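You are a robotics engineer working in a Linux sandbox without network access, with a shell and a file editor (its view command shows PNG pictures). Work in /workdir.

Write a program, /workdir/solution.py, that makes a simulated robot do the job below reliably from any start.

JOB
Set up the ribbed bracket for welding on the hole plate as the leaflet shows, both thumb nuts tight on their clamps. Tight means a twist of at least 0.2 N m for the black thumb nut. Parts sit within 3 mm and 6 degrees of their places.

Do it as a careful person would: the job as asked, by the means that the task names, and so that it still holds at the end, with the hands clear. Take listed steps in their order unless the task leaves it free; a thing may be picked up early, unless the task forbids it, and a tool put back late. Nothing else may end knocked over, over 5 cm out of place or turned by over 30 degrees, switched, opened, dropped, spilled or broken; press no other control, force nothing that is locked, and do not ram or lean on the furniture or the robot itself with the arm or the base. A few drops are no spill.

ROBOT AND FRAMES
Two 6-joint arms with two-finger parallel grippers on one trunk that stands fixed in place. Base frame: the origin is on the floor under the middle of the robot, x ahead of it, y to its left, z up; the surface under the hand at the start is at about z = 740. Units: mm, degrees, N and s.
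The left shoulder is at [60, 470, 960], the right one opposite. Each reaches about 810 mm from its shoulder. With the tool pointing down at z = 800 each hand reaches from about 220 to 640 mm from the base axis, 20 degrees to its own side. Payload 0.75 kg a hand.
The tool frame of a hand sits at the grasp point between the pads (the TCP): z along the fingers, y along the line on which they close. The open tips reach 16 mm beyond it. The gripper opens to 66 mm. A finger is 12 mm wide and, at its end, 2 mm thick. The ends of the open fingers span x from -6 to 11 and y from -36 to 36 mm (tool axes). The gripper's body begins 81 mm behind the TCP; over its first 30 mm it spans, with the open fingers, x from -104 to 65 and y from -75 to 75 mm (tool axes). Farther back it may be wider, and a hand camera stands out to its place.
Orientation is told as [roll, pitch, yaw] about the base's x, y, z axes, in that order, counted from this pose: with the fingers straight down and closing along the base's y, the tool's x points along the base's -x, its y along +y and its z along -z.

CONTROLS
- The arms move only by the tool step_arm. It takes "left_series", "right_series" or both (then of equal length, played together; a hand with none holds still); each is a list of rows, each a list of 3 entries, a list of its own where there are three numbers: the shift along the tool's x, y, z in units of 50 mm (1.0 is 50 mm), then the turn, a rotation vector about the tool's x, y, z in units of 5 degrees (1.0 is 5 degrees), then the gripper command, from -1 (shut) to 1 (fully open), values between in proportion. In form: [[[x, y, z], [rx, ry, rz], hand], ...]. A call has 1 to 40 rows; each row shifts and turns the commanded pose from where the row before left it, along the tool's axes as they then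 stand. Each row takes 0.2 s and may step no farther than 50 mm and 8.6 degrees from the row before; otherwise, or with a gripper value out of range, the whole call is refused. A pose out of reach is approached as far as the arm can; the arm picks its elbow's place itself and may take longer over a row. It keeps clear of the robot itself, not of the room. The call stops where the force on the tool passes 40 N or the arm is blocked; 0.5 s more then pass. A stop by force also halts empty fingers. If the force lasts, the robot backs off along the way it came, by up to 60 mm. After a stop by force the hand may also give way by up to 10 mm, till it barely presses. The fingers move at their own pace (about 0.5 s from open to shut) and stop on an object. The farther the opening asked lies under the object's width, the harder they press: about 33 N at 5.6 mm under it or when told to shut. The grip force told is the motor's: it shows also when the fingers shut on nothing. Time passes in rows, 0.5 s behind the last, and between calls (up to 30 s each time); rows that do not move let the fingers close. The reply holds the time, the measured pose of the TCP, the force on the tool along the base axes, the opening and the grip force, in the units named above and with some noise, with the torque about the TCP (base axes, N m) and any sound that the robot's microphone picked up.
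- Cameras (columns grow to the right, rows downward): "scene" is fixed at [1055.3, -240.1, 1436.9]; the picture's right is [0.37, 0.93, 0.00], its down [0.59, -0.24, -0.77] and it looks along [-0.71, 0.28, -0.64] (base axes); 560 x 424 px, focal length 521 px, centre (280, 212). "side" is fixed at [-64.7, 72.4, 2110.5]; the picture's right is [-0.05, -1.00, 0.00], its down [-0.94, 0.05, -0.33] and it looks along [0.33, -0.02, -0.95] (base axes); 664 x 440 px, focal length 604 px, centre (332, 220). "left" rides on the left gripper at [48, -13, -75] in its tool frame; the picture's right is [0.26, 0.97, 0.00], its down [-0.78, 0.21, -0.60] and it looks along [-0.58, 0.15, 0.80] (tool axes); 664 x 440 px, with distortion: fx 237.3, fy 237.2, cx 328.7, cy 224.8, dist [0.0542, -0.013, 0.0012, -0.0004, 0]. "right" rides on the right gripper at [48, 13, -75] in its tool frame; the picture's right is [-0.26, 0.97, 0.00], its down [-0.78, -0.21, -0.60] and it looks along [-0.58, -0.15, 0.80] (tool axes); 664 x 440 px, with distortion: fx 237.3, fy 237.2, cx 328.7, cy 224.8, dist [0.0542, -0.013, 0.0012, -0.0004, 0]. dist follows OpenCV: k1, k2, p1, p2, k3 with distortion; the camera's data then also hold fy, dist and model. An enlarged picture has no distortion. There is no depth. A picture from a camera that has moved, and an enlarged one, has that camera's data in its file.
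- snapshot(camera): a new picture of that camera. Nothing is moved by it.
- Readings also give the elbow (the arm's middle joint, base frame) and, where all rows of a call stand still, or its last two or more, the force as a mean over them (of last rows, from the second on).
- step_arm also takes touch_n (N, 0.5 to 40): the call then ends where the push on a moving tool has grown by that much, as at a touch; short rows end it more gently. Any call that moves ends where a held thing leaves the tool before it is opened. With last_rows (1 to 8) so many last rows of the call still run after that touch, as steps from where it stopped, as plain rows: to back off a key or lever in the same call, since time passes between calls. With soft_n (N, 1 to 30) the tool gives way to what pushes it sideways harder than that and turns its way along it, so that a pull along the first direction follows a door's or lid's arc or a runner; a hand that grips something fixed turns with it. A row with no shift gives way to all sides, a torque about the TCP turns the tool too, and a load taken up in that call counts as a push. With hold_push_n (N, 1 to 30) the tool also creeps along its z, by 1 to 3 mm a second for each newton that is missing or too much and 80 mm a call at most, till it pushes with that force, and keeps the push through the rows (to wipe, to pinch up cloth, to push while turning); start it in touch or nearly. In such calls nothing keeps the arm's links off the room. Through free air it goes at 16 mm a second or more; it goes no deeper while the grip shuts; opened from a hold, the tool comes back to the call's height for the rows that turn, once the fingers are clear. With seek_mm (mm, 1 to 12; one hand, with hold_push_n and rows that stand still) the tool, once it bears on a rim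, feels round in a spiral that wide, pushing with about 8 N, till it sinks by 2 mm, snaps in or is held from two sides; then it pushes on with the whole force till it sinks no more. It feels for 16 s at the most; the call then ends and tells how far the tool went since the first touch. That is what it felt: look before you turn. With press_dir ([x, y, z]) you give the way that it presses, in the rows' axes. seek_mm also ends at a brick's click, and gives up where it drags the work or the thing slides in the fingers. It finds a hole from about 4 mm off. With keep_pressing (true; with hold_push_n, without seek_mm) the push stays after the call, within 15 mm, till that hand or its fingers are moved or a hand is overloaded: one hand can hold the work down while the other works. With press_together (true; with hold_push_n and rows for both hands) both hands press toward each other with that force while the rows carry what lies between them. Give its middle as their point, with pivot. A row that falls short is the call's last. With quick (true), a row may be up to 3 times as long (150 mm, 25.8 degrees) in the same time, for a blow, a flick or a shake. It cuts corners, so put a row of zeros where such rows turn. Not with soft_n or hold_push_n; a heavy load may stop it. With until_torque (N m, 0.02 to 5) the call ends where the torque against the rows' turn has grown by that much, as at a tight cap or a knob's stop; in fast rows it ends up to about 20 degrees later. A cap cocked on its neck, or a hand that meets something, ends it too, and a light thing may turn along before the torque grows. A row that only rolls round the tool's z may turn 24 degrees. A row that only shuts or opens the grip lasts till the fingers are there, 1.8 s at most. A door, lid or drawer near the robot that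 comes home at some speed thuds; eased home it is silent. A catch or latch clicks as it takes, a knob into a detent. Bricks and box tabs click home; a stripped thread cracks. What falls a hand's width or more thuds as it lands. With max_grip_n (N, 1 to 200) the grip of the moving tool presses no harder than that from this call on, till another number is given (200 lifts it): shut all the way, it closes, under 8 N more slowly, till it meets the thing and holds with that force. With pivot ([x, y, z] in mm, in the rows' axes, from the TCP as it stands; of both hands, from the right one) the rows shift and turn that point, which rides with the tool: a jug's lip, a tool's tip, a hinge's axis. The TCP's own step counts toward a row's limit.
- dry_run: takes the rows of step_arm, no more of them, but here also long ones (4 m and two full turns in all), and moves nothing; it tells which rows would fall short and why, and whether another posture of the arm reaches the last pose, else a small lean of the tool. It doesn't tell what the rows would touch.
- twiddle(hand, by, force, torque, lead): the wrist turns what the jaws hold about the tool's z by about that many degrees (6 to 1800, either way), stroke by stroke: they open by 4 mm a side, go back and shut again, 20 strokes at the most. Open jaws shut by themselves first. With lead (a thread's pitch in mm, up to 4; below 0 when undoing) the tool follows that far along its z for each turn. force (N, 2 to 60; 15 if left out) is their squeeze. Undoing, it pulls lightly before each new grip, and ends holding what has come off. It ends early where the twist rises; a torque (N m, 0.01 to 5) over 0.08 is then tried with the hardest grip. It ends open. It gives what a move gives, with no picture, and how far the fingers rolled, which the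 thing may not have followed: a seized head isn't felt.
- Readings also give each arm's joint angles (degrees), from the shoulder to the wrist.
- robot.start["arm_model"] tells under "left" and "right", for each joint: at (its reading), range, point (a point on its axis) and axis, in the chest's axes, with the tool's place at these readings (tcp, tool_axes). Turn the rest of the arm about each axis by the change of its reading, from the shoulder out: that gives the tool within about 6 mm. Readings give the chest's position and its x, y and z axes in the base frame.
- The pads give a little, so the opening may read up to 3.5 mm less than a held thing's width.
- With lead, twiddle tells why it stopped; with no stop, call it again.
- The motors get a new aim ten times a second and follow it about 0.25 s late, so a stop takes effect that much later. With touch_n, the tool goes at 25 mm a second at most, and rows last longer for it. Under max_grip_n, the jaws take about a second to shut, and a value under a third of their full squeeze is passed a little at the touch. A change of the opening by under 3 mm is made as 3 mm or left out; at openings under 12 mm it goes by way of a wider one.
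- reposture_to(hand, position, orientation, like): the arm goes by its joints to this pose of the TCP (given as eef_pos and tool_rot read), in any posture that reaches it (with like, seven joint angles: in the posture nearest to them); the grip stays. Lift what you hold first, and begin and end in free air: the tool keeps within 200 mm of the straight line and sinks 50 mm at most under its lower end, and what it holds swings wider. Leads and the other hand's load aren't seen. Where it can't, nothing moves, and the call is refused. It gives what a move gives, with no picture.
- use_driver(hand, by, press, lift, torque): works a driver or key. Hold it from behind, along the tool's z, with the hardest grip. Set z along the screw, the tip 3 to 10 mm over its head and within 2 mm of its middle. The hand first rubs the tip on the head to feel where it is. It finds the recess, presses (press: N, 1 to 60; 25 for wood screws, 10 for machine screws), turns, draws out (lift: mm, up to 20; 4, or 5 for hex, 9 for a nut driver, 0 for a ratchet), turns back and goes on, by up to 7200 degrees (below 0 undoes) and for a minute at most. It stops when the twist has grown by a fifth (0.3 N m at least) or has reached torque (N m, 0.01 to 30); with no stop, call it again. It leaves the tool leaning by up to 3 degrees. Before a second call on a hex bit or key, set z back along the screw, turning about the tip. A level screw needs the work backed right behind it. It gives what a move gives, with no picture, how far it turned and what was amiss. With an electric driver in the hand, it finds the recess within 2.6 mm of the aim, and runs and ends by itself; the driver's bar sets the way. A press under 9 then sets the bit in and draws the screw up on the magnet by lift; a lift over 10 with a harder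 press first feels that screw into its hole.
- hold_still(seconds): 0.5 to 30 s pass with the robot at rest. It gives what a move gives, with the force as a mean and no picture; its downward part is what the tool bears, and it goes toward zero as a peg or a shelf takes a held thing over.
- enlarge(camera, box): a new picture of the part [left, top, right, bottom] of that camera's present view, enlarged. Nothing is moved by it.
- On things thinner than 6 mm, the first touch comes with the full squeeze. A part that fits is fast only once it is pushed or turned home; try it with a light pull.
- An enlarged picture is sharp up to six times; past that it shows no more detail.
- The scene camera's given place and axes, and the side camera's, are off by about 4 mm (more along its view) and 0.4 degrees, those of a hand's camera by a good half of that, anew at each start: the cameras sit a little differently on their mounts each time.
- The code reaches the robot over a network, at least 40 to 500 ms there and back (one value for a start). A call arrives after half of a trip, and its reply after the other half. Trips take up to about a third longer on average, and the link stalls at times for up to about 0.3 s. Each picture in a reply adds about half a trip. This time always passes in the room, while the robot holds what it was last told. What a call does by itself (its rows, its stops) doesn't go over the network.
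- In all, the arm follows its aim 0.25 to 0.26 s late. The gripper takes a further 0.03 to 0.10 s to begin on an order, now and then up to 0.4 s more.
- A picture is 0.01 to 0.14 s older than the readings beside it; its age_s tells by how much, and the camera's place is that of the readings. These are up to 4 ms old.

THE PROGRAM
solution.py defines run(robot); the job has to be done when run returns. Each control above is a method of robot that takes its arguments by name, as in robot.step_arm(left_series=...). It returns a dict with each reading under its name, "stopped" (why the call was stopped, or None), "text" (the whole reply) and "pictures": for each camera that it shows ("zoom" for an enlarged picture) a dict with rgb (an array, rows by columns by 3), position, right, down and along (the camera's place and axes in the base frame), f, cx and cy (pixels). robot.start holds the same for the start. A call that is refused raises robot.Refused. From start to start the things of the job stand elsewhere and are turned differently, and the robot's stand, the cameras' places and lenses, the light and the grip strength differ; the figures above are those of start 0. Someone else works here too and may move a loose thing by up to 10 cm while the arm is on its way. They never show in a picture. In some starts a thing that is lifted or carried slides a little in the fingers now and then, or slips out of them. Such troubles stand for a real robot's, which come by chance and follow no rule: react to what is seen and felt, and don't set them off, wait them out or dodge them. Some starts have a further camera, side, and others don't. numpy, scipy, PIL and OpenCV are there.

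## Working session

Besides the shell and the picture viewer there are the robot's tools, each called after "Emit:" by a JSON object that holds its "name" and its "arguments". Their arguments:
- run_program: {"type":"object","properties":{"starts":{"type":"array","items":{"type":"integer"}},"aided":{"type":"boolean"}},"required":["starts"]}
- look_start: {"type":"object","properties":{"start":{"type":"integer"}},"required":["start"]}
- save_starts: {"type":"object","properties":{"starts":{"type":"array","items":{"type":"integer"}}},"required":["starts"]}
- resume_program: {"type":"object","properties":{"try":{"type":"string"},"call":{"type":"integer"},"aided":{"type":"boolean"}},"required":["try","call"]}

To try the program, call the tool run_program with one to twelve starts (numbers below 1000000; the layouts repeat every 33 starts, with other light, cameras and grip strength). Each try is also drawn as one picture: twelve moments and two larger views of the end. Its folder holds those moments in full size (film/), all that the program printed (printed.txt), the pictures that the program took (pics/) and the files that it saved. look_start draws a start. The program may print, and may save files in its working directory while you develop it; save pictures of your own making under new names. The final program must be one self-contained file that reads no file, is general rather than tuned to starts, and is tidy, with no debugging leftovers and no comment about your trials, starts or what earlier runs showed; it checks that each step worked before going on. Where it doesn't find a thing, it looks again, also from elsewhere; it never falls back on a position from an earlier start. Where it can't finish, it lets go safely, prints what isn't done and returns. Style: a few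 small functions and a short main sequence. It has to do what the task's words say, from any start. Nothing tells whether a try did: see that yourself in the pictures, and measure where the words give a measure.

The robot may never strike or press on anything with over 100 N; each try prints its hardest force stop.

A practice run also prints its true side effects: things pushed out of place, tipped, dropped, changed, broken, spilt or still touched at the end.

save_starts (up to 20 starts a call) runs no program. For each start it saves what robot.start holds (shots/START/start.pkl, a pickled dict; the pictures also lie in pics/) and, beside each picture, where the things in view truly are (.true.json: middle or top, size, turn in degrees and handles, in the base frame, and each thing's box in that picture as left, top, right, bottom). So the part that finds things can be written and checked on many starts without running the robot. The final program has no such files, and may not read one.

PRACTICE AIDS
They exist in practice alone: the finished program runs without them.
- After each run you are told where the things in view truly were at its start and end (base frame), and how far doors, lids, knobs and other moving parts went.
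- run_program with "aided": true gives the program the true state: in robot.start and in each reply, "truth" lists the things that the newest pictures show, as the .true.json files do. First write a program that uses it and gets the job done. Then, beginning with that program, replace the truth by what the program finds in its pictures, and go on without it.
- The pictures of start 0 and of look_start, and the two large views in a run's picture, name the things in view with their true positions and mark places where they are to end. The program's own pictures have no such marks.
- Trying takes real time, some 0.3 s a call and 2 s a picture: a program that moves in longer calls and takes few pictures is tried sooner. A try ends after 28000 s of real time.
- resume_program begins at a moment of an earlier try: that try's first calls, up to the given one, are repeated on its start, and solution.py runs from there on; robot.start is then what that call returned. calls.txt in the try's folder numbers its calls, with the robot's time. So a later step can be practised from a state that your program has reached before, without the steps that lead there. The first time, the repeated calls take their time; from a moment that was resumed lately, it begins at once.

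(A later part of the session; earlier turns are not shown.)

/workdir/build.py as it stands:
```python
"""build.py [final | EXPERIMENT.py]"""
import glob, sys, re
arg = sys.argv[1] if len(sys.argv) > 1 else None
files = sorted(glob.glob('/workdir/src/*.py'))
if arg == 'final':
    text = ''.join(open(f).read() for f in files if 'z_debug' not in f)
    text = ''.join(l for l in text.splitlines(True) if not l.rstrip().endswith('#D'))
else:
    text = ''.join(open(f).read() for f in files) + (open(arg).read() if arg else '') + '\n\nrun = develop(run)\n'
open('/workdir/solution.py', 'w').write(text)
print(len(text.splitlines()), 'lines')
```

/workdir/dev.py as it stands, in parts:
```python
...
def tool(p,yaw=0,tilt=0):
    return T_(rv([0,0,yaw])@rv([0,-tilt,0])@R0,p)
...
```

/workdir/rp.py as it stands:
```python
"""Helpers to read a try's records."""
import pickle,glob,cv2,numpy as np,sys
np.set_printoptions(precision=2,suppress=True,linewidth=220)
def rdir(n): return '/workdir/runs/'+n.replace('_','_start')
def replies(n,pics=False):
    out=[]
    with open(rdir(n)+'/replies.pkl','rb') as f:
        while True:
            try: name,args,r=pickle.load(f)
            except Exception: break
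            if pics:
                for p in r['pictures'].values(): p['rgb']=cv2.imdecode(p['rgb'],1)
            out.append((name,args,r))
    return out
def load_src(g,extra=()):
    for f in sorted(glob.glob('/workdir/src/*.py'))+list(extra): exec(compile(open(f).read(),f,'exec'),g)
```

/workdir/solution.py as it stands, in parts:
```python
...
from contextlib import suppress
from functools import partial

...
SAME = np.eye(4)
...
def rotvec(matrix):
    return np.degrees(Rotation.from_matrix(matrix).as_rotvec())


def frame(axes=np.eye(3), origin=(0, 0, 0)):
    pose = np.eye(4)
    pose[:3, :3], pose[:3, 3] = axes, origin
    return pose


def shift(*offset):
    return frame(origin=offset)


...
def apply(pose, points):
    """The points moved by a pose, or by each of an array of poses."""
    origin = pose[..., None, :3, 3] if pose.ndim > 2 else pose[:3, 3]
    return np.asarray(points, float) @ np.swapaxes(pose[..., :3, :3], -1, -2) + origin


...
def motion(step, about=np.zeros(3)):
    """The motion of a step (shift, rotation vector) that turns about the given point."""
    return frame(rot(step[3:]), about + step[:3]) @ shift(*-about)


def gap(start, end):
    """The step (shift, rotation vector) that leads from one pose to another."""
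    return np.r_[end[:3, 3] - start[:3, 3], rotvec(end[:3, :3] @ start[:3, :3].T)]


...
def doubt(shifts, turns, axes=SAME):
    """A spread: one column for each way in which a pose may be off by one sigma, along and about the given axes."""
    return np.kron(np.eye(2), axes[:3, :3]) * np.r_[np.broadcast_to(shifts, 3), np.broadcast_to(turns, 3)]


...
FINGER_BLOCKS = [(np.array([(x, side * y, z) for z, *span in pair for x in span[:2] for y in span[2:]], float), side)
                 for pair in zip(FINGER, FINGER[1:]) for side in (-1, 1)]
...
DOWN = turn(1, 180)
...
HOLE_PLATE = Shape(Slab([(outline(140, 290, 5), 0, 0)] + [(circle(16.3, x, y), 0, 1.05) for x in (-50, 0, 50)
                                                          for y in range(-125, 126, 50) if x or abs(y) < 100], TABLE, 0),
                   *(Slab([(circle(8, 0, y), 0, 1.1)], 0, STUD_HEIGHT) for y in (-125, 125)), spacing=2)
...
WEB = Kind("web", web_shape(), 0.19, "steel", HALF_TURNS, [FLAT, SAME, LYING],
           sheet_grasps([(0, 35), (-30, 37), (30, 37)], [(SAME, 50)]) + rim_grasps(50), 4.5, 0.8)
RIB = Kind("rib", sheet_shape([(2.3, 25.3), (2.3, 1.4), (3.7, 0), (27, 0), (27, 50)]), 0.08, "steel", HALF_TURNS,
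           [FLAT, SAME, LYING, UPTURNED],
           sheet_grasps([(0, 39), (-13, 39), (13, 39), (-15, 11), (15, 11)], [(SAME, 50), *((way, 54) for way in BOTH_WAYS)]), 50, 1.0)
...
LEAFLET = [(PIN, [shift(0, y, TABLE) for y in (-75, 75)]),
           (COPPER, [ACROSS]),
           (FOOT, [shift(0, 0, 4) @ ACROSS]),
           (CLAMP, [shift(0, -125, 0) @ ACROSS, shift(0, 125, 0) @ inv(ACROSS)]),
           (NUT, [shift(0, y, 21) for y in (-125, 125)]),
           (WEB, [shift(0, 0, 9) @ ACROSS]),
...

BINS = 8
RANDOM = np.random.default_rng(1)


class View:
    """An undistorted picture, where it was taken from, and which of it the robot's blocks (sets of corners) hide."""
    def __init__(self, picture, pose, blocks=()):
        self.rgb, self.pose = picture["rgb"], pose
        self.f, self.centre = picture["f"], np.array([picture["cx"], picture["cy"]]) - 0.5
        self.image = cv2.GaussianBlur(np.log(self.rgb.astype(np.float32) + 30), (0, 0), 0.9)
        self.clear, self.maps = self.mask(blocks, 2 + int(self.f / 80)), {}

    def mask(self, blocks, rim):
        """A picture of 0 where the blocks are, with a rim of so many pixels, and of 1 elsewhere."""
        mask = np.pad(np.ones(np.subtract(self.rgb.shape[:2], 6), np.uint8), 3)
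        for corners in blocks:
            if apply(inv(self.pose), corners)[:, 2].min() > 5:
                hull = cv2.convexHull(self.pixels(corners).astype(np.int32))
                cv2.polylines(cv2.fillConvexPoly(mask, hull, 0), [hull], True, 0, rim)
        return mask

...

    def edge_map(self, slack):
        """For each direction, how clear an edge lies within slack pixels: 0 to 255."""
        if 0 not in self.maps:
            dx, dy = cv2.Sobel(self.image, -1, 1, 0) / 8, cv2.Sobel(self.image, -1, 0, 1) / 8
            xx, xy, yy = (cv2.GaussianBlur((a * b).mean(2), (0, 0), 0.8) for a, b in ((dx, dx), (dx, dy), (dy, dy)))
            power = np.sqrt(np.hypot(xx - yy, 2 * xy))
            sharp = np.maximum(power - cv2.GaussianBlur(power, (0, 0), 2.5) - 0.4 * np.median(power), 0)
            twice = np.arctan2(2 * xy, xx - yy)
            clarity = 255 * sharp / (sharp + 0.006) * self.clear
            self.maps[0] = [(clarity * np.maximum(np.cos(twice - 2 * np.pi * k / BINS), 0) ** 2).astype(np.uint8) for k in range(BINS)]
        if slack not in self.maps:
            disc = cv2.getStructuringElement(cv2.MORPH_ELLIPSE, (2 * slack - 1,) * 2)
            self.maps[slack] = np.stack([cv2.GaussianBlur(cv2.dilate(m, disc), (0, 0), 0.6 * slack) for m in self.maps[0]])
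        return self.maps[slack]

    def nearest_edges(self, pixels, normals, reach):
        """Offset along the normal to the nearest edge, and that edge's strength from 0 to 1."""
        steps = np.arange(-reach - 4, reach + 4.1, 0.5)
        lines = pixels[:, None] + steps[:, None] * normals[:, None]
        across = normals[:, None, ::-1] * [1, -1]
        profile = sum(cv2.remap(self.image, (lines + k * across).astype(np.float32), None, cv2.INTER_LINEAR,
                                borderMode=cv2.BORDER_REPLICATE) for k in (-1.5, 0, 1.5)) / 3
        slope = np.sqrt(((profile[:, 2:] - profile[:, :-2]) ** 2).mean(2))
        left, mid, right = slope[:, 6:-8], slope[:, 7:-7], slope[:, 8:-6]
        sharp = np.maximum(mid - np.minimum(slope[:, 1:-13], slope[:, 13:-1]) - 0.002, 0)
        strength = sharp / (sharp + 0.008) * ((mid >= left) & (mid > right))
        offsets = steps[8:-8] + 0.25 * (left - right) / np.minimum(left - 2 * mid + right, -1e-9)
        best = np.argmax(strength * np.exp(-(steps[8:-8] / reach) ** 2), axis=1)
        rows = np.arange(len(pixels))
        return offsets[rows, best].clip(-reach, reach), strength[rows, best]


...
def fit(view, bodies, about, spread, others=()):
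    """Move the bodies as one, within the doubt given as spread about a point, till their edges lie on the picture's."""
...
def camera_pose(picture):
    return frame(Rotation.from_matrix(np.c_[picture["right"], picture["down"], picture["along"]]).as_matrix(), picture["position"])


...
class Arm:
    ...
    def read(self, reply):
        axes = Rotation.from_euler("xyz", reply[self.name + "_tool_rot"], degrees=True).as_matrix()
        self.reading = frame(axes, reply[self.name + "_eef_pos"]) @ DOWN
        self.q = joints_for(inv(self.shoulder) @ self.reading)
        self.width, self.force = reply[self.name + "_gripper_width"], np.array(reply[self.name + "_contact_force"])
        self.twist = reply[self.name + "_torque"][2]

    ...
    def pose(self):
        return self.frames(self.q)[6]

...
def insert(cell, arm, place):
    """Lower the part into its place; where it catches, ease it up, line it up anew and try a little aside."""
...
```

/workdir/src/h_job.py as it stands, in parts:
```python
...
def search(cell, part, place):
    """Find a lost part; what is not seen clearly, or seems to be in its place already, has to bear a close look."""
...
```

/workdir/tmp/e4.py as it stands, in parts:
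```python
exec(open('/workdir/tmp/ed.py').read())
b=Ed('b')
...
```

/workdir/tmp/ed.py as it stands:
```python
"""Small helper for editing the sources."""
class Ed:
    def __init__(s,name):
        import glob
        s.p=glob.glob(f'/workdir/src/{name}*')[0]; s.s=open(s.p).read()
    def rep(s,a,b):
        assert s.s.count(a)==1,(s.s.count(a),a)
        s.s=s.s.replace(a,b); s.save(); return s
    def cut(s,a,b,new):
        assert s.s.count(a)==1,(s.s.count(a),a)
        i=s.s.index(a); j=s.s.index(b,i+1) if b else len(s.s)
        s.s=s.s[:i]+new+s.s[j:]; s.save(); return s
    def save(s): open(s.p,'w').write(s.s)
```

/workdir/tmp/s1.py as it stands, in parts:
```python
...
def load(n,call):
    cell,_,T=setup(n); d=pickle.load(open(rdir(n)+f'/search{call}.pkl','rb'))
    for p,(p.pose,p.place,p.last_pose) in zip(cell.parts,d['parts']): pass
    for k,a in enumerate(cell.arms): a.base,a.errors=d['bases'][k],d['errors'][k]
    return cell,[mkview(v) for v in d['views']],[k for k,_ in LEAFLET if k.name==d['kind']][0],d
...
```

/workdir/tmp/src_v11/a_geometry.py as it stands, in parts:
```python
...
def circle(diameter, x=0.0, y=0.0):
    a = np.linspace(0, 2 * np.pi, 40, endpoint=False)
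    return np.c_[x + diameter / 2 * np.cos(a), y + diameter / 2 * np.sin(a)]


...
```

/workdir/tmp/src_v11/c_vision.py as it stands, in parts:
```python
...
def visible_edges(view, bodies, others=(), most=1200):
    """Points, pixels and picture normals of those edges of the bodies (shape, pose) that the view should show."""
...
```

```bash
cd /workdir && python3 - <<'E'
exec(open('/workdir/tmp/ed.py').read())
Ed('a').rep('from functools import partial','from functools import cached_property, lru_cache, partial')
e=Ed('c')
e.rep('''BINS = 8
''','''BINS = 8
BIN_SHARES = (255 * np.cos(2 * np.pi * (np.arange(256) / 256 - np.arange(BINS)[:, None] / BINS)).clip(0) ** 2).astype(np.uint8)
''')
e.cut('''        self.image = cv2.GaussianBlur(np.log(''','''    def mask(self''','''        self.clear = self.mask(blocks, 2 + int(self.f / 80))

    @property
    @lru_cache(4)
    def image(self):
        """The smoothed logarithm of the colours; like the edge maps it is large, and so kept for a few views only."""
        return cv2.GaussianBlur(np.log(self.rgb.astype(np.float32) + 30), (0, 0), 0.9)

''')
e.cut('''    def edge_map(self, slack):''','''    def nearest_edges(''','''    @cached_property
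    def edges(self):
        """How clear an edge each pixel shows, and in which direction: both from 0 to 255."""
        dx, dy = cv2.Sobel(self.image, -1, 1, 0) / 8, cv2.Sobel(self.image, -1, 0, 1) / 8
        xx, xy, yy = (cv2.GaussianBlur((a * b).mean(2), (0, 0), 0.8) for a, b in ((dx, dx), (dx, dy), (dy, dy)))
        power = np.sqrt(np.hypot(xx - yy, 2 * xy))
        sharp = np.maximum(power - cv2.GaussianBlur(power, (0, 0), 2.5) - 0.4 * np.median(power), 0)
        direction = np.round(np.arctan2(2 * xy, xx - yy) * 128 / np.pi) % 256
        return (255 * sharp / (sharp + 0.006) * self.clear).astype(np.uint8), direction.astype(np.uint8)

    @lru_cache(10)
    def edge_map(self, slack):
        """For each direction, how clear an edge lies within slack pixels: 0 to 255."""
        (clarity, direction), disc = self.edges, cv2.getStructuringElement(cv2.MORPH_ELLIPSE, (2 * slack - 1,) * 2)
        maps = (cv2.multiply(clarity, cv2.LUT(direction, shares), scale=1 / 255) for shares in BIN_SHARES)
        return np.stack([cv2.GaussianBlur(cv2.dilate(m, disc), (0, 0), 0.6 * slack) for m in maps])

''')
E
python3 build.py final; cp solution.py tmp/sol_mem.py
sed -i "s/,'maps MB',sum.*>>20,flush/,flush/" tmp/mem.py
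(OMP_NUM_THREADS=1 python3 tmp/mem.py 033_70 tmp/sol_mem.py > tmp/mem.out 2>&1 &)
cat > tmp/w2.py <<'E'
import sys,json; sys.path.insert(0,'/workdir')
from rp import *
g=globals(); exec(open('/workdir/solution.py').read(),g)
d='/workdir/runs/035_start81'
F=sorted(glob.glob(d+'/pics/*_zoom.png')); E=[int(l.split()[0]) for l in open(d+'/calls.txt') if l.strip().endswith('enlarge')]
M=dict(zip(E,F))
def pic(f):
    p=json.load(open(f[:-4]+'.json')); p['rgb']=cv2.imread(f)[:,:,::-1].copy(); return p
BASE=shift(-490,-20,-765)
told=frame(Rotation.from_matrix(np.c_[[.26,.97,0],[-.78,.21,-.6],[-.58,.15,.8]]).as_matrix(),(48,-13,-75))
fixture=[(HOLE_PLATE,SAME)]+[(k.shape,p) for k,ps in LEAFLET[:5] for p in ps]
WP=LEAFLET[5][1][0]
def view_of(n,width,fix=None):
    p=pic(M[n]); pose=BASE@camera_pose(p); tool=pose@inv(told)
    blocks=[apply(tool,c+[0,side*width/2,0]) for c,side in FINGER_BLOCKS]
    v=View(p,pose,blocks); raw=pose
    if fix is not None: v.pose=fix@pose
    for sp in ((doubt(10,2.5),)*2 if fix is None else ())+(doubt(3,0.7),doubt(1,.3)):
        f=fit(v,fixture,np.zeros(3),sp); v.pose=inv(f.motion)@v.pose
    return v,f,v.pose@inv(raw)
if __name__=='__main__':
    fix=None
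    for n in (524,527,532,534,536,541):
        v,f,fix=view_of(n,3,fix); tool=v.pose@inv(told)
        if n==524:
            best=None
            for z in range(50,80,4):
                r=fit(v,[(RIB.shape,shift(0,48,z))],np.array([0,48,z+25.]),doubt(2,2),fixture)
                if best is None or r.score>best[0].score: best=r,shift(0,48,z)
            hold=inv(tool)@best[0].motion@best[1]
        rib=tool@hold; r=fit(v,[(RIB.shape,rib)],tool[:3,3],doubt(1,1.5),fixture); rib=r.motion@rib
        w=fit(v,[(WEB.shape,WP)],WP[:3,3],doubt(0.4,(0.3,12,0.3)),fixture+[(RIB.shape,rib)])
        print(n,f'fix {f.score:.2f} rib {r.score:.2f}',gap(shift(0,48,9),rib),'web',f'{w.score:.2f}',w.spread@w.step,'tool',tool[:3,3],rotvec((tool@DOWN)[:3,:3]))
E
OMP_NUM_THREADS=1 python3 tmp/w2.py; sleep 25; cat tmp/mem.out
```

```text
2181 lines
524 fix 0.69 rib 0.80 [-0.41 -6.31 64.92 -5.87  0.03 -0.5 ] web 0.66 [ 0.71  0.47 -0.16 -0.15 -0.68  0.  ] tool [-23.82  44.25 117.47] [-31.28  -0.25 176.93]
527 fix 0.70 rib 0.80 [-0.07 -4.63 55.63 -6.23  0.75  0.05] web 0.70 [ 0.49  0.41 -0.05 -0.17 -0.34 -0.11] tool [-23.01  46.   108.54] [  30.19   -0.09 -177.21]
532 fix 0.69 rib 0.79 [-2.31 -5.1  31.37 -6.53  0.49 -0.29] web 0.61 [ 1.65  0.35 -0.09 -0.16 -1.65  0.02] tool [-25.48  45.96  84.15] [-30.69   0.64 177.29]
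534 fix 0.70 rib 0.79 [-1.34 -4.6  33.99 -6.34  0.45 -0.27] web 0.64 [ 1.29  0.47 -0.15 -0.17 -1.24 -0.02] tool [-24.57  46.3   86.8 ] [-30.8    0.3  177.24]
536 fix 0.70 rib 0.79 [-1.08 -4.95 34.51 -6.22  0.56 -0.02] web 0.64 [ 0.84  0.46 -0.13 -0.2  -0.77  0.08] tool [-24.18  45.73  87.33] [  30.45   -0.1  -177.28]
541 fix 0.70 rib 0.84 [ 3.46 -4.75 28.86 -6.56  1.19  0.51] web 0.71 [ 0.66  0.51  0.3  -0.16 14.95  0.08] tool [-19.11  46.02  82.28] [  30.48   -0.94 -177.09]
before import 42
import 125 125 0.84510281
wake 182 182 1.54444494
calib 201 232 5.093021429
   web views 21 (441, 664, 3) rss 210 peak 249 cpu 8
   rib views 21 (441, 664, 3) rss 256 peak 256 cpu 8
   foot plate views 21 (441, 664, 3) rss 258 peak 258 cpu 9
   top plate views 21 (441, 664, 3) rss 258 peak 258 cpu 14
   copper plate views 21 (441, 664, 3) rss 262 peak 262 cpu 20
   strap clamp views 21 (441, 664, 3) rss 262 peak 262 cpu 23
```

```bash
cd /workdir && cat > tmp/w3.py <<'E'
exec(open('/workdir/tmp/w2.py').read().split("if __name__")[0])
def ov(view,bodies):
    im=cv2.resize(view.rgb[:,:,::-1],None,fx=2,fy=2,interpolation=cv2.INTER_CUBIC)
    for b,c in zip(bodies,((0,255,0),(0,0,255))):
        _,px,_=visible_edges(view,[b],[o for o in bodies if o is not b],900)
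        for p in px: cv2.circle(im,tuple(((p*2+.5)*16).astype(int)),10,c,-1,cv2.LINE_AA,4)
    return im
fix=None; ims=[]
for n in (524,527,532,534,536,541):
    v,f,fix=view_of(n,3,fix); tool=v.pose@inv(told)
    c=[]
    z0=tool[2,3]-47
    for dz in range(-12,13,3):
        P=shift(0,tool[1,3],z0+dz)
        r=fit(v,[(RIB.shape,P)],P[:3,3]+[0,0,45],doubt((2,1.5,2),(0.4,2,0.5)),fixture); c.append((r.score,r.motion@P))
    c.sort(key=lambda a:-a[0]); rib=c[0][1]
    w=fit(v,[(WEB.shape,WP)],WP[:3,3],doubt(0.4,(0.3,12,0.3)),fixture+[(RIB.shape,rib)])
    print(n,f'rib {c[0][0]:.2f}',gap(shift(0,48,9),rib),'web',f'{w.score:.2f}',w.spread@w.step,'tool',tool[:3,3],[f'{s:.2f}@{p[2,3]-9:.0f}' for s,p in c[:5]])
    if n in (527,532,536,541):
        ims.append(ov(v,[(RIB.shape,rib),(WEB.shape,w.motion@WP)])[60:760,350:1130])
cv2.imwrite('/workdir/tmp/m.png',np.vstack([np.hstack(ims[:2]),np.hstack(ims[2:])]))
E
OMP_NUM_THREADS=1 python3 tmp/w3.py; cat tmp/mem.out | tail -4
```

```text
524 rib 0.79 [ 0.29 -1.08 64.7   0.15 -0.93 -0.25] web 0.68 [ 0.72  0.5  -0.15 -0.17 -0.68 -0.01] tool [-23.82  44.25 117.47] ['0.79@65', '0.78@67', '0.78@63', '0.75@68', '0.74@70']
527 rib 0.81 [ 0.74  0.75 55.48 -0.09 -0.45  0.16] web 0.71 [ 0.47  0.42 -0.06 -0.18 -0.33 -0.09] tool [-23.    46.01 108.54] ['0.81@55', '0.80@56', '0.79@55', '0.78@57', '0.76@54']
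532 rib 0.76 [-1.92  0.3  31.08 -0.33 -0.04 -0.14] web 0.63 [ 1.63  0.37 -0.08 -0.15 -1.61  0.01] tool [-25.47  45.97  84.15] ['0.76@31', '0.76@32', '0.74@29', '0.74@33', '0.72@27']
534 rib 0.78 [-0.82  0.89 34.48 -0.16 -0.68 -0.14] web 0.66 [ 1.29  0.47 -0.16 -0.18 -1.24 -0.01] tool [-24.57  46.31  86.78] ['0.78@34', '0.78@34', '0.76@31', '0.75@35', '0.74@30']
536 rib 0.78 [-0.61  0.43 34.53 -0.05 -0.23  0.08] web 0.66 [ 0.9   0.43 -0.12 -0.18 -0.82  0.  ] tool [-24.18  45.7   87.37] ['0.78@35', '0.77@35', '0.77@32', '0.77@36', '0.75@31']
541 rib 0.74 [ 2.22  0.5  28.44 -0.54  3.1   0.17] web 0.73 [ 0.67  0.53  0.29 -0.19 14.96  0.07] tool [-19.08  46.05  82.27] ['0.74@28', '0.74@29', '0.72@30', '0.71@28', '0.69@26']
   thumb nut views 21 (441, 664, 3) rss 262 peak 262 cpu 56
   weld boss views 21 (441, 664, 3) rss 262 peak 262 cpu 56
survey 262 262 56.420951255
[('locating pin', [-203.0, 89.0, 2.0]), ('locating pin', [-90.0, 256.0, -2.0]), ('copper plate', [-110.0, -308.0, -13.0]), ('foot plate', [-20.0, -277.0, -14.0]), ('strap clamp', [-188.0, 245.0, -18.0]), ('strap clamp', [-70.0, 191.0, -15.0]), ('thumb nut', [-208.0, -276.0, -18.0]), ('thumb nut', [-126.0, -27.0, -17.0]), ('web', [-22.0, 291.0, 12.0]), ('rib', [57.0, 226.0, 2.0]), ('rib', [56.0, 271.0, 9.0]), ('rib', [56.0, 314.0, 8.0]), ('rib', [56.0, 358.0, 5.0]), ('top plate', [75.0, -312.0, -13.0]), ('weld boss', [-185.0, -109.0, -14.0]), ('weld boss', [-111.0, 66.0, -14.0])]
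```

View /workdir/tmp/m.png

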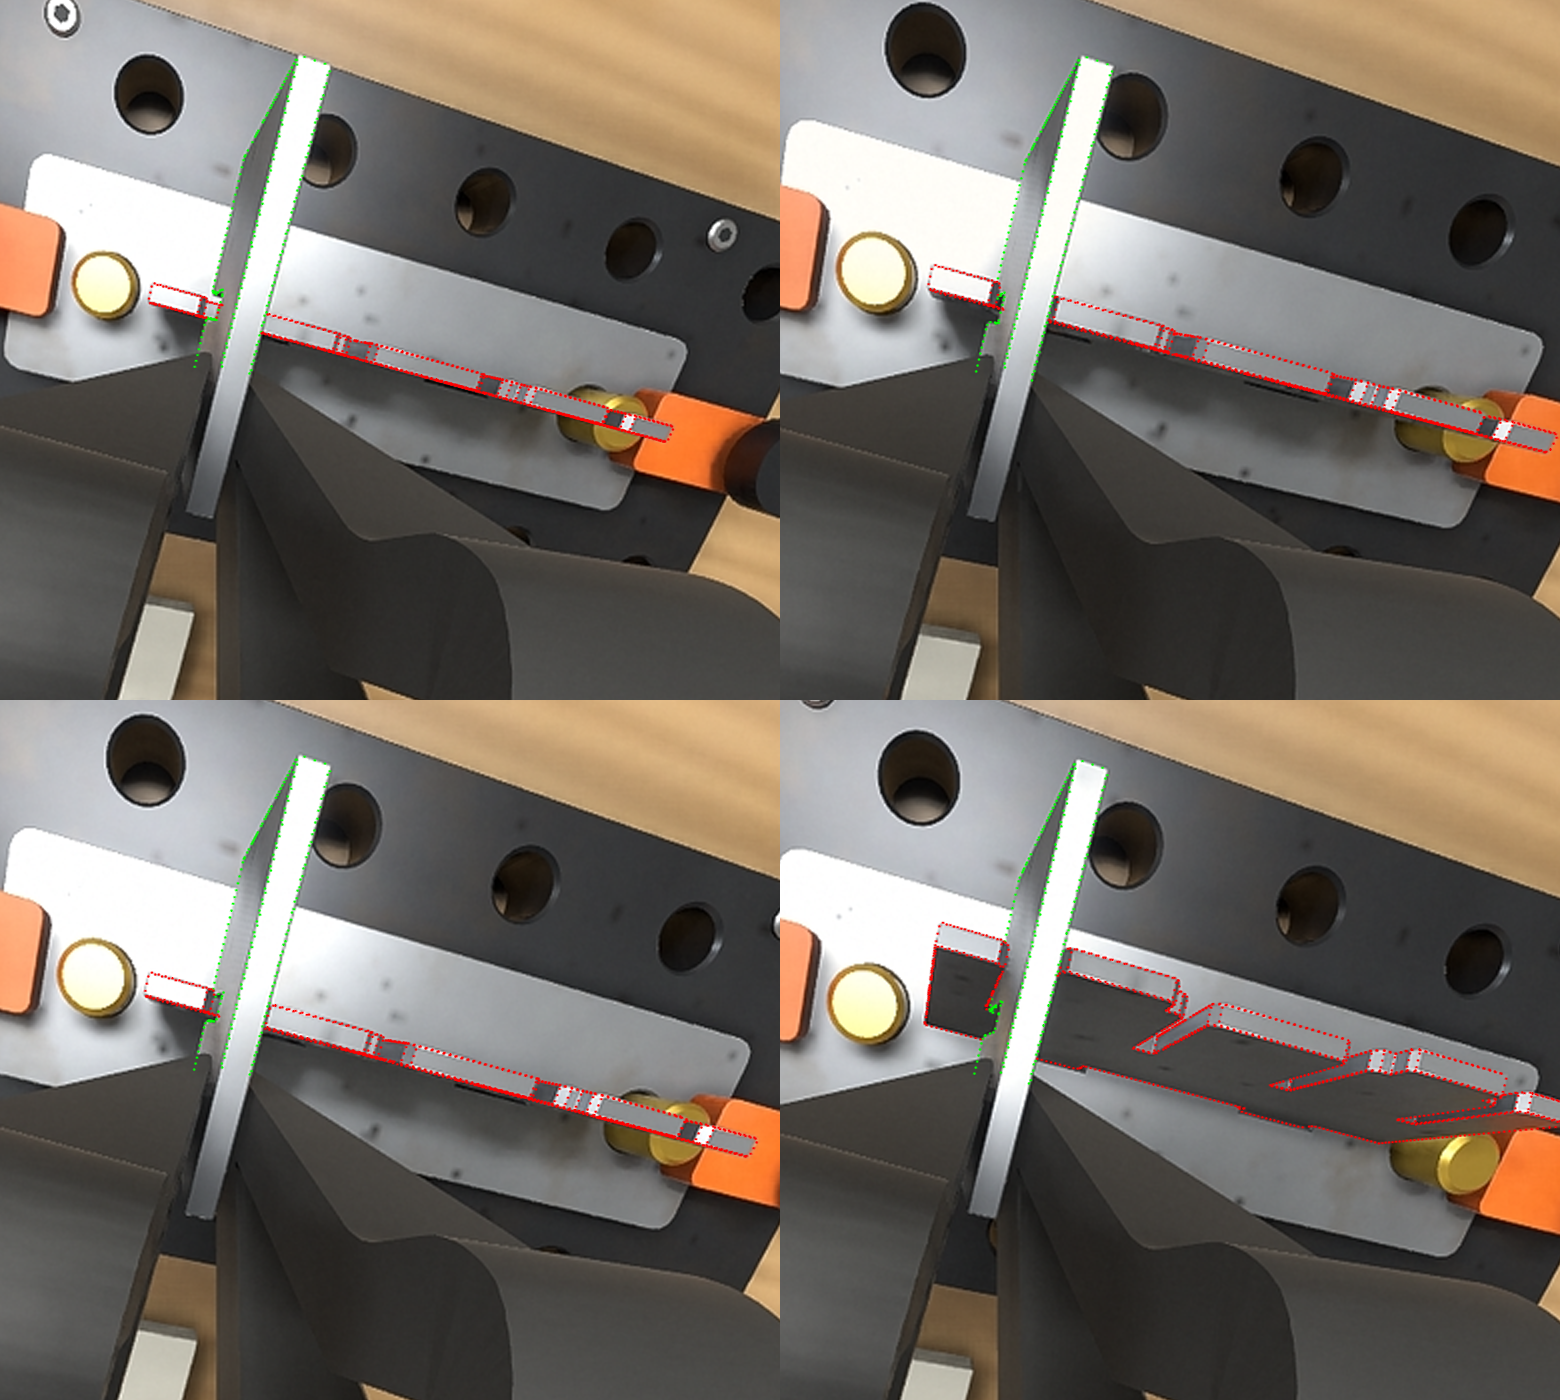

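```bash
cd /workdir && grep -n "def sink" -A22 src/h_job.py; python3 - <<'E'
import re,glob,numpy as np
out=[]
for d in sorted(glob.glob('/workdir/runs/03[23]_start*')):
    L=open(d+'/log.txt').read().splitlines(); kind=None; k=0; seq=[]
    for l in L:
        m=re.search(r'CHECKPOINT (.*) call',l)
        if m:
            if seq and k==1: print(d[-11:],' '.join(seq)[:330])
            seq=[]; kind=m.group(1); k+=kind=='rib'
        if kind=='rib' and re.search(r'\] sink ',l):
            v=[float(x) for x in re.findall(r'-?\d+\.?\d*',l.split('] sink')[1])]
            seq.append(str(v[:7])); 
    #break
E
grep -h " sink " runs/033_start70/log.txt | head -5
```

```text
197:def sink(arm, place, end, most):
198-    """Lower the part step by step to a height over its place; where it lags, press straight down with up to so many newtons."""
199-    height, press = height_over(arm, place), 0
200-    while height > end + 1.2 and press <= most:
201-        aim = max(height - (2.5 if press else 8), end - 2.5)
202-        arm.move(tool_over(arm, place, aim), 6, free=False, press=press)
203-        height = height_over(arm, place)
204-        note("sink", arm.part.kind.name, end, aim, height, press, gap(tool_over(arm, place, height), arm.pose))  #D
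205-        press = max(press + (2.5 if height > aim + 1.5 else -2.5), 0)
206-        if misses_web(arm, place, height):
207-            arm.move(shift(0, 0, 3) @ arm.pose, 6, free=False)
208-            break
209-    return height <= end + 1.2
210-
211-
212-def loosen(arm):
213-    """Open the fingers a little for a moment, so that a part that has wedged can settle by its own weight."""
214-    arm.load = 0.0
215-    arm.relax()
216-    arm.grip(arm.width + 6)
217-    arm.grip(0)
218-    arm.load = arm.part.kind.mass
219-
032_start29 [0.0, 45.36, 40.91, 0.0, 0.3, 1.82, -0.01] [0.0, 32.91, 29.89, 0.0, 0.53, 2.22, 0.09] [0.0, 21.89, 21.03, 0.0, 0.16, 0.17, -0.04] [0.0, 13.03, 13.98, 0.0, 0.01, -0.48, -0.04] [0.0, 5.98, 6.57, 0.0, -0.01, 0.42, -0.09] [0.0, -1.43, -0.17, 0.0, 0.56, 0.1, -0.02]
032_start30 [0.0, 46.14, 42.8, 0.0, -0.33, 0.85, 0.03] [0.0, 34.8, 34.94, 0.0, -0.06, -0.16, 0.0] [0.0, 26.94, 25.63, 0.0, -0.48, 0.74, 0.03] [0.0, 17.63, 17.15, 0.0, 0.0, 0.63, 0.03] [0.0, 9.15, 8.93, 0.0, 0.08, 0.61, -0.03] [0.0, 0.93, 2.17, 0.0, 0.66, -0.0, -0.05] [0.0, -2.5, -0.86, 0.0, 0.86, -0.31, -0.02]
032_start32 [0.0, 47.56, 47.58, 0.0, 0.12, -0.29, -0.01] [0.0, 39.58, 40.06, 0.0, 0.25, -0.56, 0.01] [0.0, 32.06, 32.02, 0.0, -0.51, -0.56, -0.02] [0.0, 24.02, 23.31, 0.0, -0.98, -0.44, 0.01] [0.0, 15.31, 15.78, 0.0, -1.12, -0.64, -0.03] [0.0, 7.78, 9.7, 0.0, 0.05, 0.66, -0.1] [0.0, 7.2, 5.46, 2.5, -0.85, -0.02, 0.04] [0.0, -2.5, 1.94, 0.0,
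032_start35 [0.0, 48.59, 48.96, 0.0, -0.02, -0.57, 0.03] [0.0, 40.96, 42.72, 0.0, 0.69, 0.16, -0.04] [0.0, 40.22, 41.75, 2.5, -0.12, 0.46, 0.03] [0.0, 39.25, 32.94, 5.0, -2.33, 0.19, 0.27] [0.0, 30.44, 30.42, 2.5, -0.61, 0.51, 0.07] [0.0, 22.42, 22.01, 0.0, -0.4, -0.05, -0.04] [0.0, 14.01, 15.47, 0.0, -0.2, 0.28, -0.0] [0.0, 7.47, 7.94, 0.0
032_start47 [0.0, 47.66, 47.8, 0.0, 0.03, 1.45, -0.03] [0.0, 39.8, 37.21, 0.0, -0.49, 1.66, 0.14] [0.0, 29.21, 28.59, 0.0, 0.1, 0.63, 0.06] [0.0, 20.59, 19.15, 0.0, -1.03, 0.17, 0.07] [0.0, 11.15, 12.07, 0.0, -0.64, 0.32, 0.03] [0.0, 4.07, 2.25, 0.0, -1.05, 0.03, 0.12] [0.0, -2.5, 0.88, 0.0, 0.06, -0.44, -0.01]
032_start53 [0.0, 46.79, 46.09, 0.0, 0.64, 0.61, -0.04] [0.0, 38.09, 39.85, 0.0, 0.46, 0.5, -0.08] [0.0, 37.35, 35.03, 2.5, -0.64, -0.28, 0.03] [0.0, 27.03, 28.44, 0.0, -0.1, 1.01, -0.05] [0.0, 20.44, 23.82, 0.0, 0.41, 1.29, -0.12] [0.0, 21.32, 23.55, 2.5, 0.52, 0.4, -0.04] [0.0, 21.05, 15.05, 5.0, -1.29, -0.36, 0.13] [0.0, 12.55, 9.1, 2.5,
032_start55 [0.0, 48.54, 46.78, 0.0, -0.68, 0.88, 0.06] [0.0, 38.78, 37.98, 0.0, -0.78, 0.75, 0.06] [0.0, 29.98, 29.42, 0.0, -0.57, 0.53, 0.06] [0.0, 21.42, 21.03, 0.0, -0.77, 0.6, 0.05] [0.0, 13.03, 13.65, 0.0, -0.76, 0.28, 0.05] [0.0, 5.65, 4.89, 0.0, -0.26, 0.44, 0.05] [0.0, -2.5, 0.81, 0.0, 0.08, 0.43, -0.09]
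032_start58 [0.0, 48.31, 49.63, 0.0, 0.16, -0.34, 0.01] [0.0, 41.63, 42.89, 0.0, -0.15, -0.25, 0.03] [0.0, 34.89, 35.28, 0.0, 0.25, -0.18, 0.03] [0.0, 27.28, 27.58, 0.0, 0.33, -0.3, 0.01] [0.0, 19.58, 20.87, 0.0, 0.12, -0.02, 0.01] [0.0, 12.87, 14.22, 0.0, 0.22, 0.16, 0.04] [0.0, 6.22, 7.65, 0.0, 0.71, 0.33, 0.01] [0.0, -0.35, -0.11, 0.0, 0
032_start61 [0.0, 46.09, 40.35, 0.0, -0.44, 0.24, 0.11] [0.0, 32.35, 32.69, 0.0, 0.6, -0.45, -0.05] [0.0, 24.69, 21.21, 0.0, -0.17, 0.37, 0.03] [0.0, 13.21, 10.78, 0.0, 0.11, 0.46, -0.0] [0.0, 2.78, 2.17, 0.0, 0.26, -0.13, -0.04] [0.0, -2.5, -1.45, 0.0, 0.54, -0.17, -0.15]
033_start31 [0.0, 46.85, 48.39, 0.0, 0.77, -0.72, -0.01] [0.0, 45.89, 48.11, 2.5, 0.68, -0.52, -0.01] [0.0, 45.61, 44.54, 5.0, -0.97, 1.67, 0.09] [0.0, 42.04, 38.05, 2.5, -0.48, 1.22, 0.09] [0.0, 30.05, 30.84, 0.0, 0.05, 0.12, 0.03] [0.0, 22.84, 24.78, 0.0, 0.41, -0.38, -0.03] [0.0, 22.28, 20.81, 2.5, -0.28, 0.31, 0.04] [0.0, 12.81, 14.42, 
033_start66 [0.0, 46.41, 46.19, 0.0, -0.03, 0.29, 0.02] [0.0, 38.19, 38.53, 0.0, -0.55, 0.7, 0.05] [0.0, 30.53, 31.51, 0.0, -0.88, 0.09, 0.05] [0.0, 23.51, 24.19, 0.0, -0.61, 0.29, 0.06] [0.0, 16.19, 15.34, 0.0, 0.28, 0.24, -0.04] [0.0, 7.34, 7.16, 0.0, -0.47, 0.44, -0.0] [0.0, -0.84, 2.53, 0.0, 0.5, -0.68, -0.07] [0.0, 0.03, 0.05, 2.5, 0.3
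033_start69 [0.0, 46.42, 42.95, 0.0, -0.04, 1.24, -0.02] [0.0, 34.95, 34.36, 0.0, -0.33, 1.93, 0.05] [0.0, 26.36, 26.09, 0.0, -0.23, 2.1, 0.09] [0.0, 18.09, 16.66, 0.0, -1.08, 0.34, 0.02] [0.0, 8.66, 9.02, 0.0, -0.31, 0.88, -0.04] [0.0, 1.02, 1.0, 0.0, 0.66, -0.11, -0.03]
033_start70 [0.0, 45.69, 44.92, 0.0, -0.47, -0.44, 0.05] [0.0, 36.92, 38.04, 0.0, 0.17, -0.21, 0.04] [0.0, 30.04, 30.95, 0.0, -0.14, 0.47, -0.01] [0.0, 22.95, 22.72, 0.0, 0.19, 0.24, 0.0] [0.0, 14.72, 17.07, 0.0, 0.78, 0.7, -0.02] [0.0, 14.57, 12.25, 2.5, -0.66, -0.1, 0.04] [0.0, 4.25, 5.99, 0.0, 0.82, 0.16, -0.04] [0.0, 3.49, 1.01, 2.5, -0
033_start71 [0.0, 46.46, 48.04, 0.0, 0.46, 0.03, -0.0] [0.0, 45.54, 40.51, 2.5, -0.34, 1.9, 0.15] [0.0, 32.51, 31.34, 0.0, 1.18, 0.11, -0.04] [0.0, 23.34, 23.15, 0.0, 0.69, 0.29, -0.04] [0.0, 15.15, 17.26, 0.0, -0.3, 0.67, -0.04] [0.0, 14.76, 13.68, 2.5, -0.8, 1.06, 0.03] [0.0, 5.68, 7.12, 0.0, 0.32, 0.06, -0.0] [0.0, -0.88, -0.26, 0.0, 0.1
033_start72 [0.0, 46.57, 46.98, 0.0, 0.22, 0.67, 0.06] [0.0, 38.98, 39.2, 0.0, 0.63, -0.2, 0.03] [0.0, 31.2, 32.05, 0.0, -0.0, 0.37, 0.07] [0.0, 24.05, 25.88, 0.0, 0.03, 0.71, 0.04] [0.0, 23.38, 20.25, 2.5, -0.67, 0.39, 0.08] [0.0, 12.25, 11.49, 0.0, -0.53, 0.55, 0.12] [0.0, 3.49, 4.32, 0.0, -0.31, 0.18, 0.09] [0.0, -2.5, -0.2, 0.0, -0.06, 
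033_start73 [0.0, 46.14, 45.58, 0.0, -0.21, -0.1, 0.01] [0.0, 37.58, 37.46, 0.0, -0.61, 0.53, 0.01] [0.0, 29.46, 29.85, 0.0, -0.29, -0.05, 0.01] [0.0, 21.85, 22.05, 0.0, 0.02, 0.28, 0.01] [0.0, 14.05, 14.46, 0.0, 0.44, -0.18, -0.03] [0.0, 6.46, 5.82, 0.0, 0.15, 0.44, 0.0] [0.0, -2.18, -1.15, 0.0, 0.17, 0.47, -0.03]
033_start74 [0.0, 47.5, 50.05, 0.0, 1.23, -0.08, -0.07] [0.0, 47.55, 46.01, 2.5, -0.41, 0.02, 0.03] [0.0, 38.01, 37.41, 0.0, -0.68, -0.09, -0.02] [0.0, 29.41, 31.37, 0.0, -0.14, -0.04, -0.08] [0.0, 28.87, 24.9, 2.5, -1.49, -0.05, 0.08] [0.0, 16.9, 17.48, 0.0, -1.52, -0.15, -0.0] [0.0, 9.48, 12.19, 0.0, -0.69, -0.78, -0.01] [0.0, 9.69, 4.05,
033_start75 [0.0, 46.62, 47.38, 0.0, 0.07, -0.34, -0.09] [0.0, 39.38, 39.72, 0.0, -0.64, -0.14, -0.05] [0.0, 31.72, 33.14, 0.0, 0.13, -0.95, -0.08] [0.0, 25.14, 25.94, 0.0, 0.03, -0.35, -0.08] [0.0, 17.94, 17.43, 0.0, -0.13, 0.29, 0.03] [0.0, 9.43, 9.47, 0.0, 0.36, 0.57, -0.0] [0.0, 1.47, 1.47, 0.0, 0.31, 0.25, -0.03] [0.0, -2.5, 1.17, 0.0,
033_start76 [0.0, 48.42, 44.76, 0.0, -0.7, 0.82, 0.1] [0.0, 36.76, 38.14, 0.0, -0.06, -0.14, 0.03] [0.0, 30.14, 33.24, 0.0, 0.64, -0.15, 0.03] [0.0, 30.74, 24.82, 2.5, -2.68, 0.44, 0.17] [0.0, 16.82, 23.9, 0.0, 3.11, 0.46, -0.27] [0.0, 21.4, 23.92, 2.5, 2.88, 0.32, -0.2] [0.0, 21.42, 23.96, 5.0, 2.17, 0.6, -0.12] [0.0, 24.85, 28.63, 0.0, 0.
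033_start78 [0.0, 48.08, 48.89, 0.0, 0.73, 0.17, -0.02] [0.0, 40.89, 41.11, 0.0, 0.5, 0.32, 0.03] [0.0, 33.11, 30.93, 0.0, 0.26, 0.55, 0.04] [0.0, 22.93, 22.44, 0.0, 0.19, 0.67, 0.01] [0.0, 14.44, 14.35, 0.0, -0.35, 0.33, 0.05] [0.0, 6.35, 5.41, 0.0, -0.09, 0.18, 0.06] [0.0, -2.5, -0.84, 0.0, 0.36, -0.36, -0.01]
033_start79 [0.0, 45.5, 43.78, 0.0, -0.02, 0.37, 0.02] [0.0, 35.78, 37.33, 0.0, 0.11, 0.14, 0.02] [0.0, 34.83, 30.71, 2.5, -0.58, 1.83, 0.05] [0.0, 22.71, 22.21, 0.0, -0.52, 0.17, -0.04] [0.0, 14.21, 14.8, 0.0, -0.28, -0.36, -0.04] [0.0, 6.8, 6.81, 0.0, -0.54, 0.21, -0.01] [0.0, -1.19, 0.2, 0.0, 0.36, -0.72, -0.03]
[112 t246 cpu97] sink locating pin 0.00 23.32 23.23 0 [-0.37 -0.36 -0.01 -0.12  0.18 -0.  ]
[113 t247 cpu97] sink locating pin 0.00 15.23 15.47 0 [-0.59  0.   -0.01 -0.06  0.22 -0.  ]
[114 t249 cpu97] sink locating pin 0.00 7.47 8.01 0 [-0.39  0.02 -0.   -0.02  0.09 -0.  ]
[115 t250 cpu97] sink locating pin 0.00 0.01 0.74 0 [-0.32 -0.11 -0.    0.03  0.13 -0.  ]
[136 t283 cpu100] sink locating pin 0.00 22.99 23.23 0 [ 0.94  0.    0.   -0.18  0.27  0.  ]
```

```bash
cd /workdir && cat > tmp/s1.py <<'E'
import re,glob,numpy as np
np.set_printoptions(precision=2,suppress=True,linewidth=200)
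rows=[]
for d in sorted(glob.glob('/workdir/runs/03[0-3]_start*')+glob.glob('/workdir/runs/02[6-9]_start*')):
    try: L=open(d+'/log.txt').read().splitlines()
    except OSError: continue
    k=0; prev=None
    for l in L:
        if 'CHECKPOINT rib' in l: k+=1
        if '] sink rib' in l:
            v=[float(x) for x in re.findall(r'-?\d+\.?\d*',l.split('] sink rib')[1])]
            if len(v)<10: continue
            rows.append((d[-11:],k,v,prev)); prev=v
        elif ' held ' in l: prev=None
A=np.array([v for _,_,v,_ in rows]); P=np.array([p if p else [np.nan]*10 for *_,p in rows]); K=np.array([k for _,k,_,_ in rows])
aim,h,press,x,y=A[:,1],A[:,2],A[:,3],A[:,4],A[:,5]
free=(h>25.5)&(h<46)
for name,s in (('press0',free&(press==0)),('press2.5',free&(press==2.5)),('press5',free&(press>=5))):
    print(name,s.sum(),'x',np.percentile(x[s],[0,2,10,50,90,98,100]),'y',np.percentile(y[s],[0,2,10,50,90,98,100]),'lag',np.percentile((h-aim)[s],[0,2,10,50,90,98,100]))
s=free&(press==0)&~np.isnan(P[:,0])&(P[:,3]==0)
print('corr x,prev x',np.corrcoef(x[s],P[s,4])[0,1],'x,lag',np.corrcoef(x[s],(h-aim)[s])[0,1],np.polyfit((h-aim)[s],x[s],1),'y,prev',np.corrcoef(y[s],P[s,5])[0,1],'lag,prev',np.corrcoef((h-aim)[s],(P[:,2]-P[:,1])[s])[0,1])
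print('crossings')
c=(P[:,2]>25)&(aim<24)
print(c.sum(),'through',(h[c]<23.2).sum())
for i in np.flatnonzero(c&(h>=23.2)&(aim<21.7)):
    print(rows[i][0],rows[i][1],'from',P[i,[2,3,4,5]],'aim',aim[i],'to',A[i,[2,3,4,5]],'next',A[i+1,[1,2,3,4,5]])
E
python3 tmp/s1.py
```

```text
press0 248 x [-1.85 -1.31 -0.76 -0.    0.66  1.05  2.26] y [-2.13 -1.05 -0.67  0.05  0.84  1.82  2.46] lag [-5.74 -3.59 -2.08  0.14  1.38  3.08  5.3 ]
press2.5 23 x [-2.38 -2.3  -1.75 -0.58  1.24  2.39  2.87] y [-1.8  -1.25 -0.54  0.34  1.73  2.03  2.13] lag [-6.46 -6.28 -4.98 -2.32  2.3   2.67  2.74]
press5 9 x [-2.33 -2.24 -1.9  -0.17  0.64  1.16  1.29] y [-1.78 -1.57 -0.71  0.2   0.77  1.49  1.67] lag [-6.31 -6.22 -5.87  0.31  2.08  2.22  2.25]
corr x,prev x 0.4348017356698103 x,lag 0.39477605137849725 [ 0.18 -0.01] y,prev 0.5482618370156563 lag,prev 0.24656655371576608
crossings
116 through 72
031_start40 2 from [27.13  0.   -1.85  0.21] aim 19.13 to [24.46  0.    1.91 -0.  ] next [21.96 24.29  2.5   0.17 -0.13]
031_start40 3 from [25.26  0.   -1.16 -0.04] aim 17.26 to [25.45  0.    4.68  0.15] next [22.95 25.54  2.5   1.02 -0.52]
032_start53 1 from [28.44  0.   -0.1   1.01] aim 20.44 to [23.82  0.    0.41  1.29] next [21.32 23.55  2.5   0.52  0.4 ]
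032_start61 2 from [28.06  0.   -0.08 -0.23] aim 20.06 to [24.11  0.    0.79 -0.32] next [21.61 23.91  2.5   0.71 -0.39]
032_start61 3 from [28.45  0.    0.27 -0.62] aim 20.45 to [25.75  0.    0.65 -2.13] next [23.25 25.99  2.5  -0.07 -1.8 ]
033_start74 3 from [26.19  0.    0.32 -1.05] aim 18.19 to [24.13  0.    1.25 -1.16] next [21.63 23.68  2.5   0.81 -0.37]
```

```bash
cd /workdir && cat > tmp/w4.py <<'E'
exec(open('/workdir/tmp/w3.py').read().split("fix=None; ims")[0])
ims=[]
for n in (511,551,563,572,574,576,579):
    v,f,fix=view_of(n,66); tool=v.pose@inv(told)
    c=[]
    for a in range(-60,61,6):
        P=motion(np.r_[0,0,0,0,a,0],np.array([2*np.sign(a),0,9.]))@WP
        r=fit(v,[(WEB.shape,P)],WP[:3,3],doubt(1,(0.5,4,0.5)),fixture); c.append((r.score,r.motion@P))
    c.sort(key=lambda a:-a[0]); web=c[0][1]
    print(n,f'fix {f.score:.2f} web {c[0][0]:.2f}',gap(WP,web),'tool',tool[:3,3],tool[:3,2],tool[:3,1],'eye',v.pose[:3,3],[f'{s:.2f}@{gap(WP,p)[4]:.0f}' for s,p in c[:6]])
    if n in (551,563): ims.append(ov(v,[(WEB.shape,web)])[:,250:1050])
cv2.imwrite('/workdir/tmp/m.png',np.hstack(ims))
E
OMP_NUM_THREADS=1 python3 tmp/w4.py; sed -n 541,566p runs/035_start81/calls.txt | tr '\n' ';'
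```

```text
511 fix 0.74 web 0.72 [ 0.15  0.28  0.14 -0.07 -0.   -0.1 ] tool [-0.92  8.96 98.11] [-0.01 -0.42 -0.91] [-1.    0.    0.01] eye [ 12.47  -3.35 186.24] ['0.72@-0', '0.71@0', '0.71@-0', '0.70@-0', '0.70@0', '0.67@0']
551 fix 0.71 web 0.79 [ 0.54  0.52  0.73 -0.07 15.39  0.12] tool [ 9.51 12.63 95.34] [-0.21 -0.57 -0.79] [-0.96 -0.    0.26] eye [ 45.5   16.23 177.74] ['0.79@15', '0.79@15', '0.78@15', '0.78@15', '0.77@15', '0.76@15']
563 fix 0.70 web 0.67 [ 1.45  0.76  1.61 -0.05 35.97  0.09] tool [ 8.44 12.2  89.63] [-0.23 -0.58 -0.78] [-0.96 -0.    0.28] eye [ 46.19  16.9  171.18] ['0.67@36', '0.67@36', '0.67@36', '0.65@36', '0.65@36', '0.63@36']
572 fix 0.68 web 0.77 [ 1.43  0.45  1.28 -0.2  35.35  0.07] tool [-30.43  40.39 232.8 ] [ 0.1  -0.35 -0.93] [-0.96  0.22 -0.19] eye [-38.6   19.73 320.  ] ['0.77@35', '0.77@35', '0.77@35', '0.75@35', '0.75@35', '0.73@36']
574 fix 0.67 web 0.74 [ 1.28  0.76  1.74 -0.23 34.78 -0.11] tool [-82.37  34.73 212.69] [ 0.27 -0.25 -0.93] [-0.66  0.66 -0.37] eye [-127.39   10.81  286.84] ['0.74@35', '0.73@35', '0.73@35', '0.72@35', '0.71@35', '0.69@35']
576 fix 0.74 web 0.73 [ 1.39  0.51  1.43 -0.27 36.15  0.04] tool [ 18.47 131.7  199.33] [-0.17 -0.63 -0.76] [-0.74  0.59 -0.33] eye [  9.28 147.42 287.45] ['0.73@36', '0.72@36', '0.72@36', '0.71@36', '0.71@36', '0.59@37']
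579 fix 0.54 web 0.68 [ 0.73  0.62  1.63 -0.26 36.96 -0.05] tool [-34.74  21.68 151.14] [ 0.35 -0.1  -0.93] [-0.23  0.96 -0.18] eye [-101.89    3.11  208.09] ['0.68@37', '0.68@37', '0.67@37', '0.66@37', '0.64@37', '0.60@36']
541 1278.7 s enlarge;542 1280.7 s step_arm;543 1283.0 s step_arm;544 1286.7 s step_arm;545 1289.8 s step_arm;546 1291.0 s step_arm;547 1292.4 s step_arm;548 1294.8 s step_arm;549 1304.0 s step_arm;550 1305.6 s step_arm;551 1306.1 s enlarge;552 1308.5 s step_arm;553 1309.9 s step_arm;554 1312.3 s step_arm;555 1314.5 s step_arm;556 1316.7 s step_arm;557 1319.2 s step_arm;558 1320.7 s step_arm;559 1322.8 s step_arm;560 1324.5 s step_arm;561 1326.7 s step_arm;562 1328.0 s step_arm;563 1328.5 s enlarge;564 1330.3 s step_arm;565 1331.8 s step_arm;566 1333.3 s step_arm;
```

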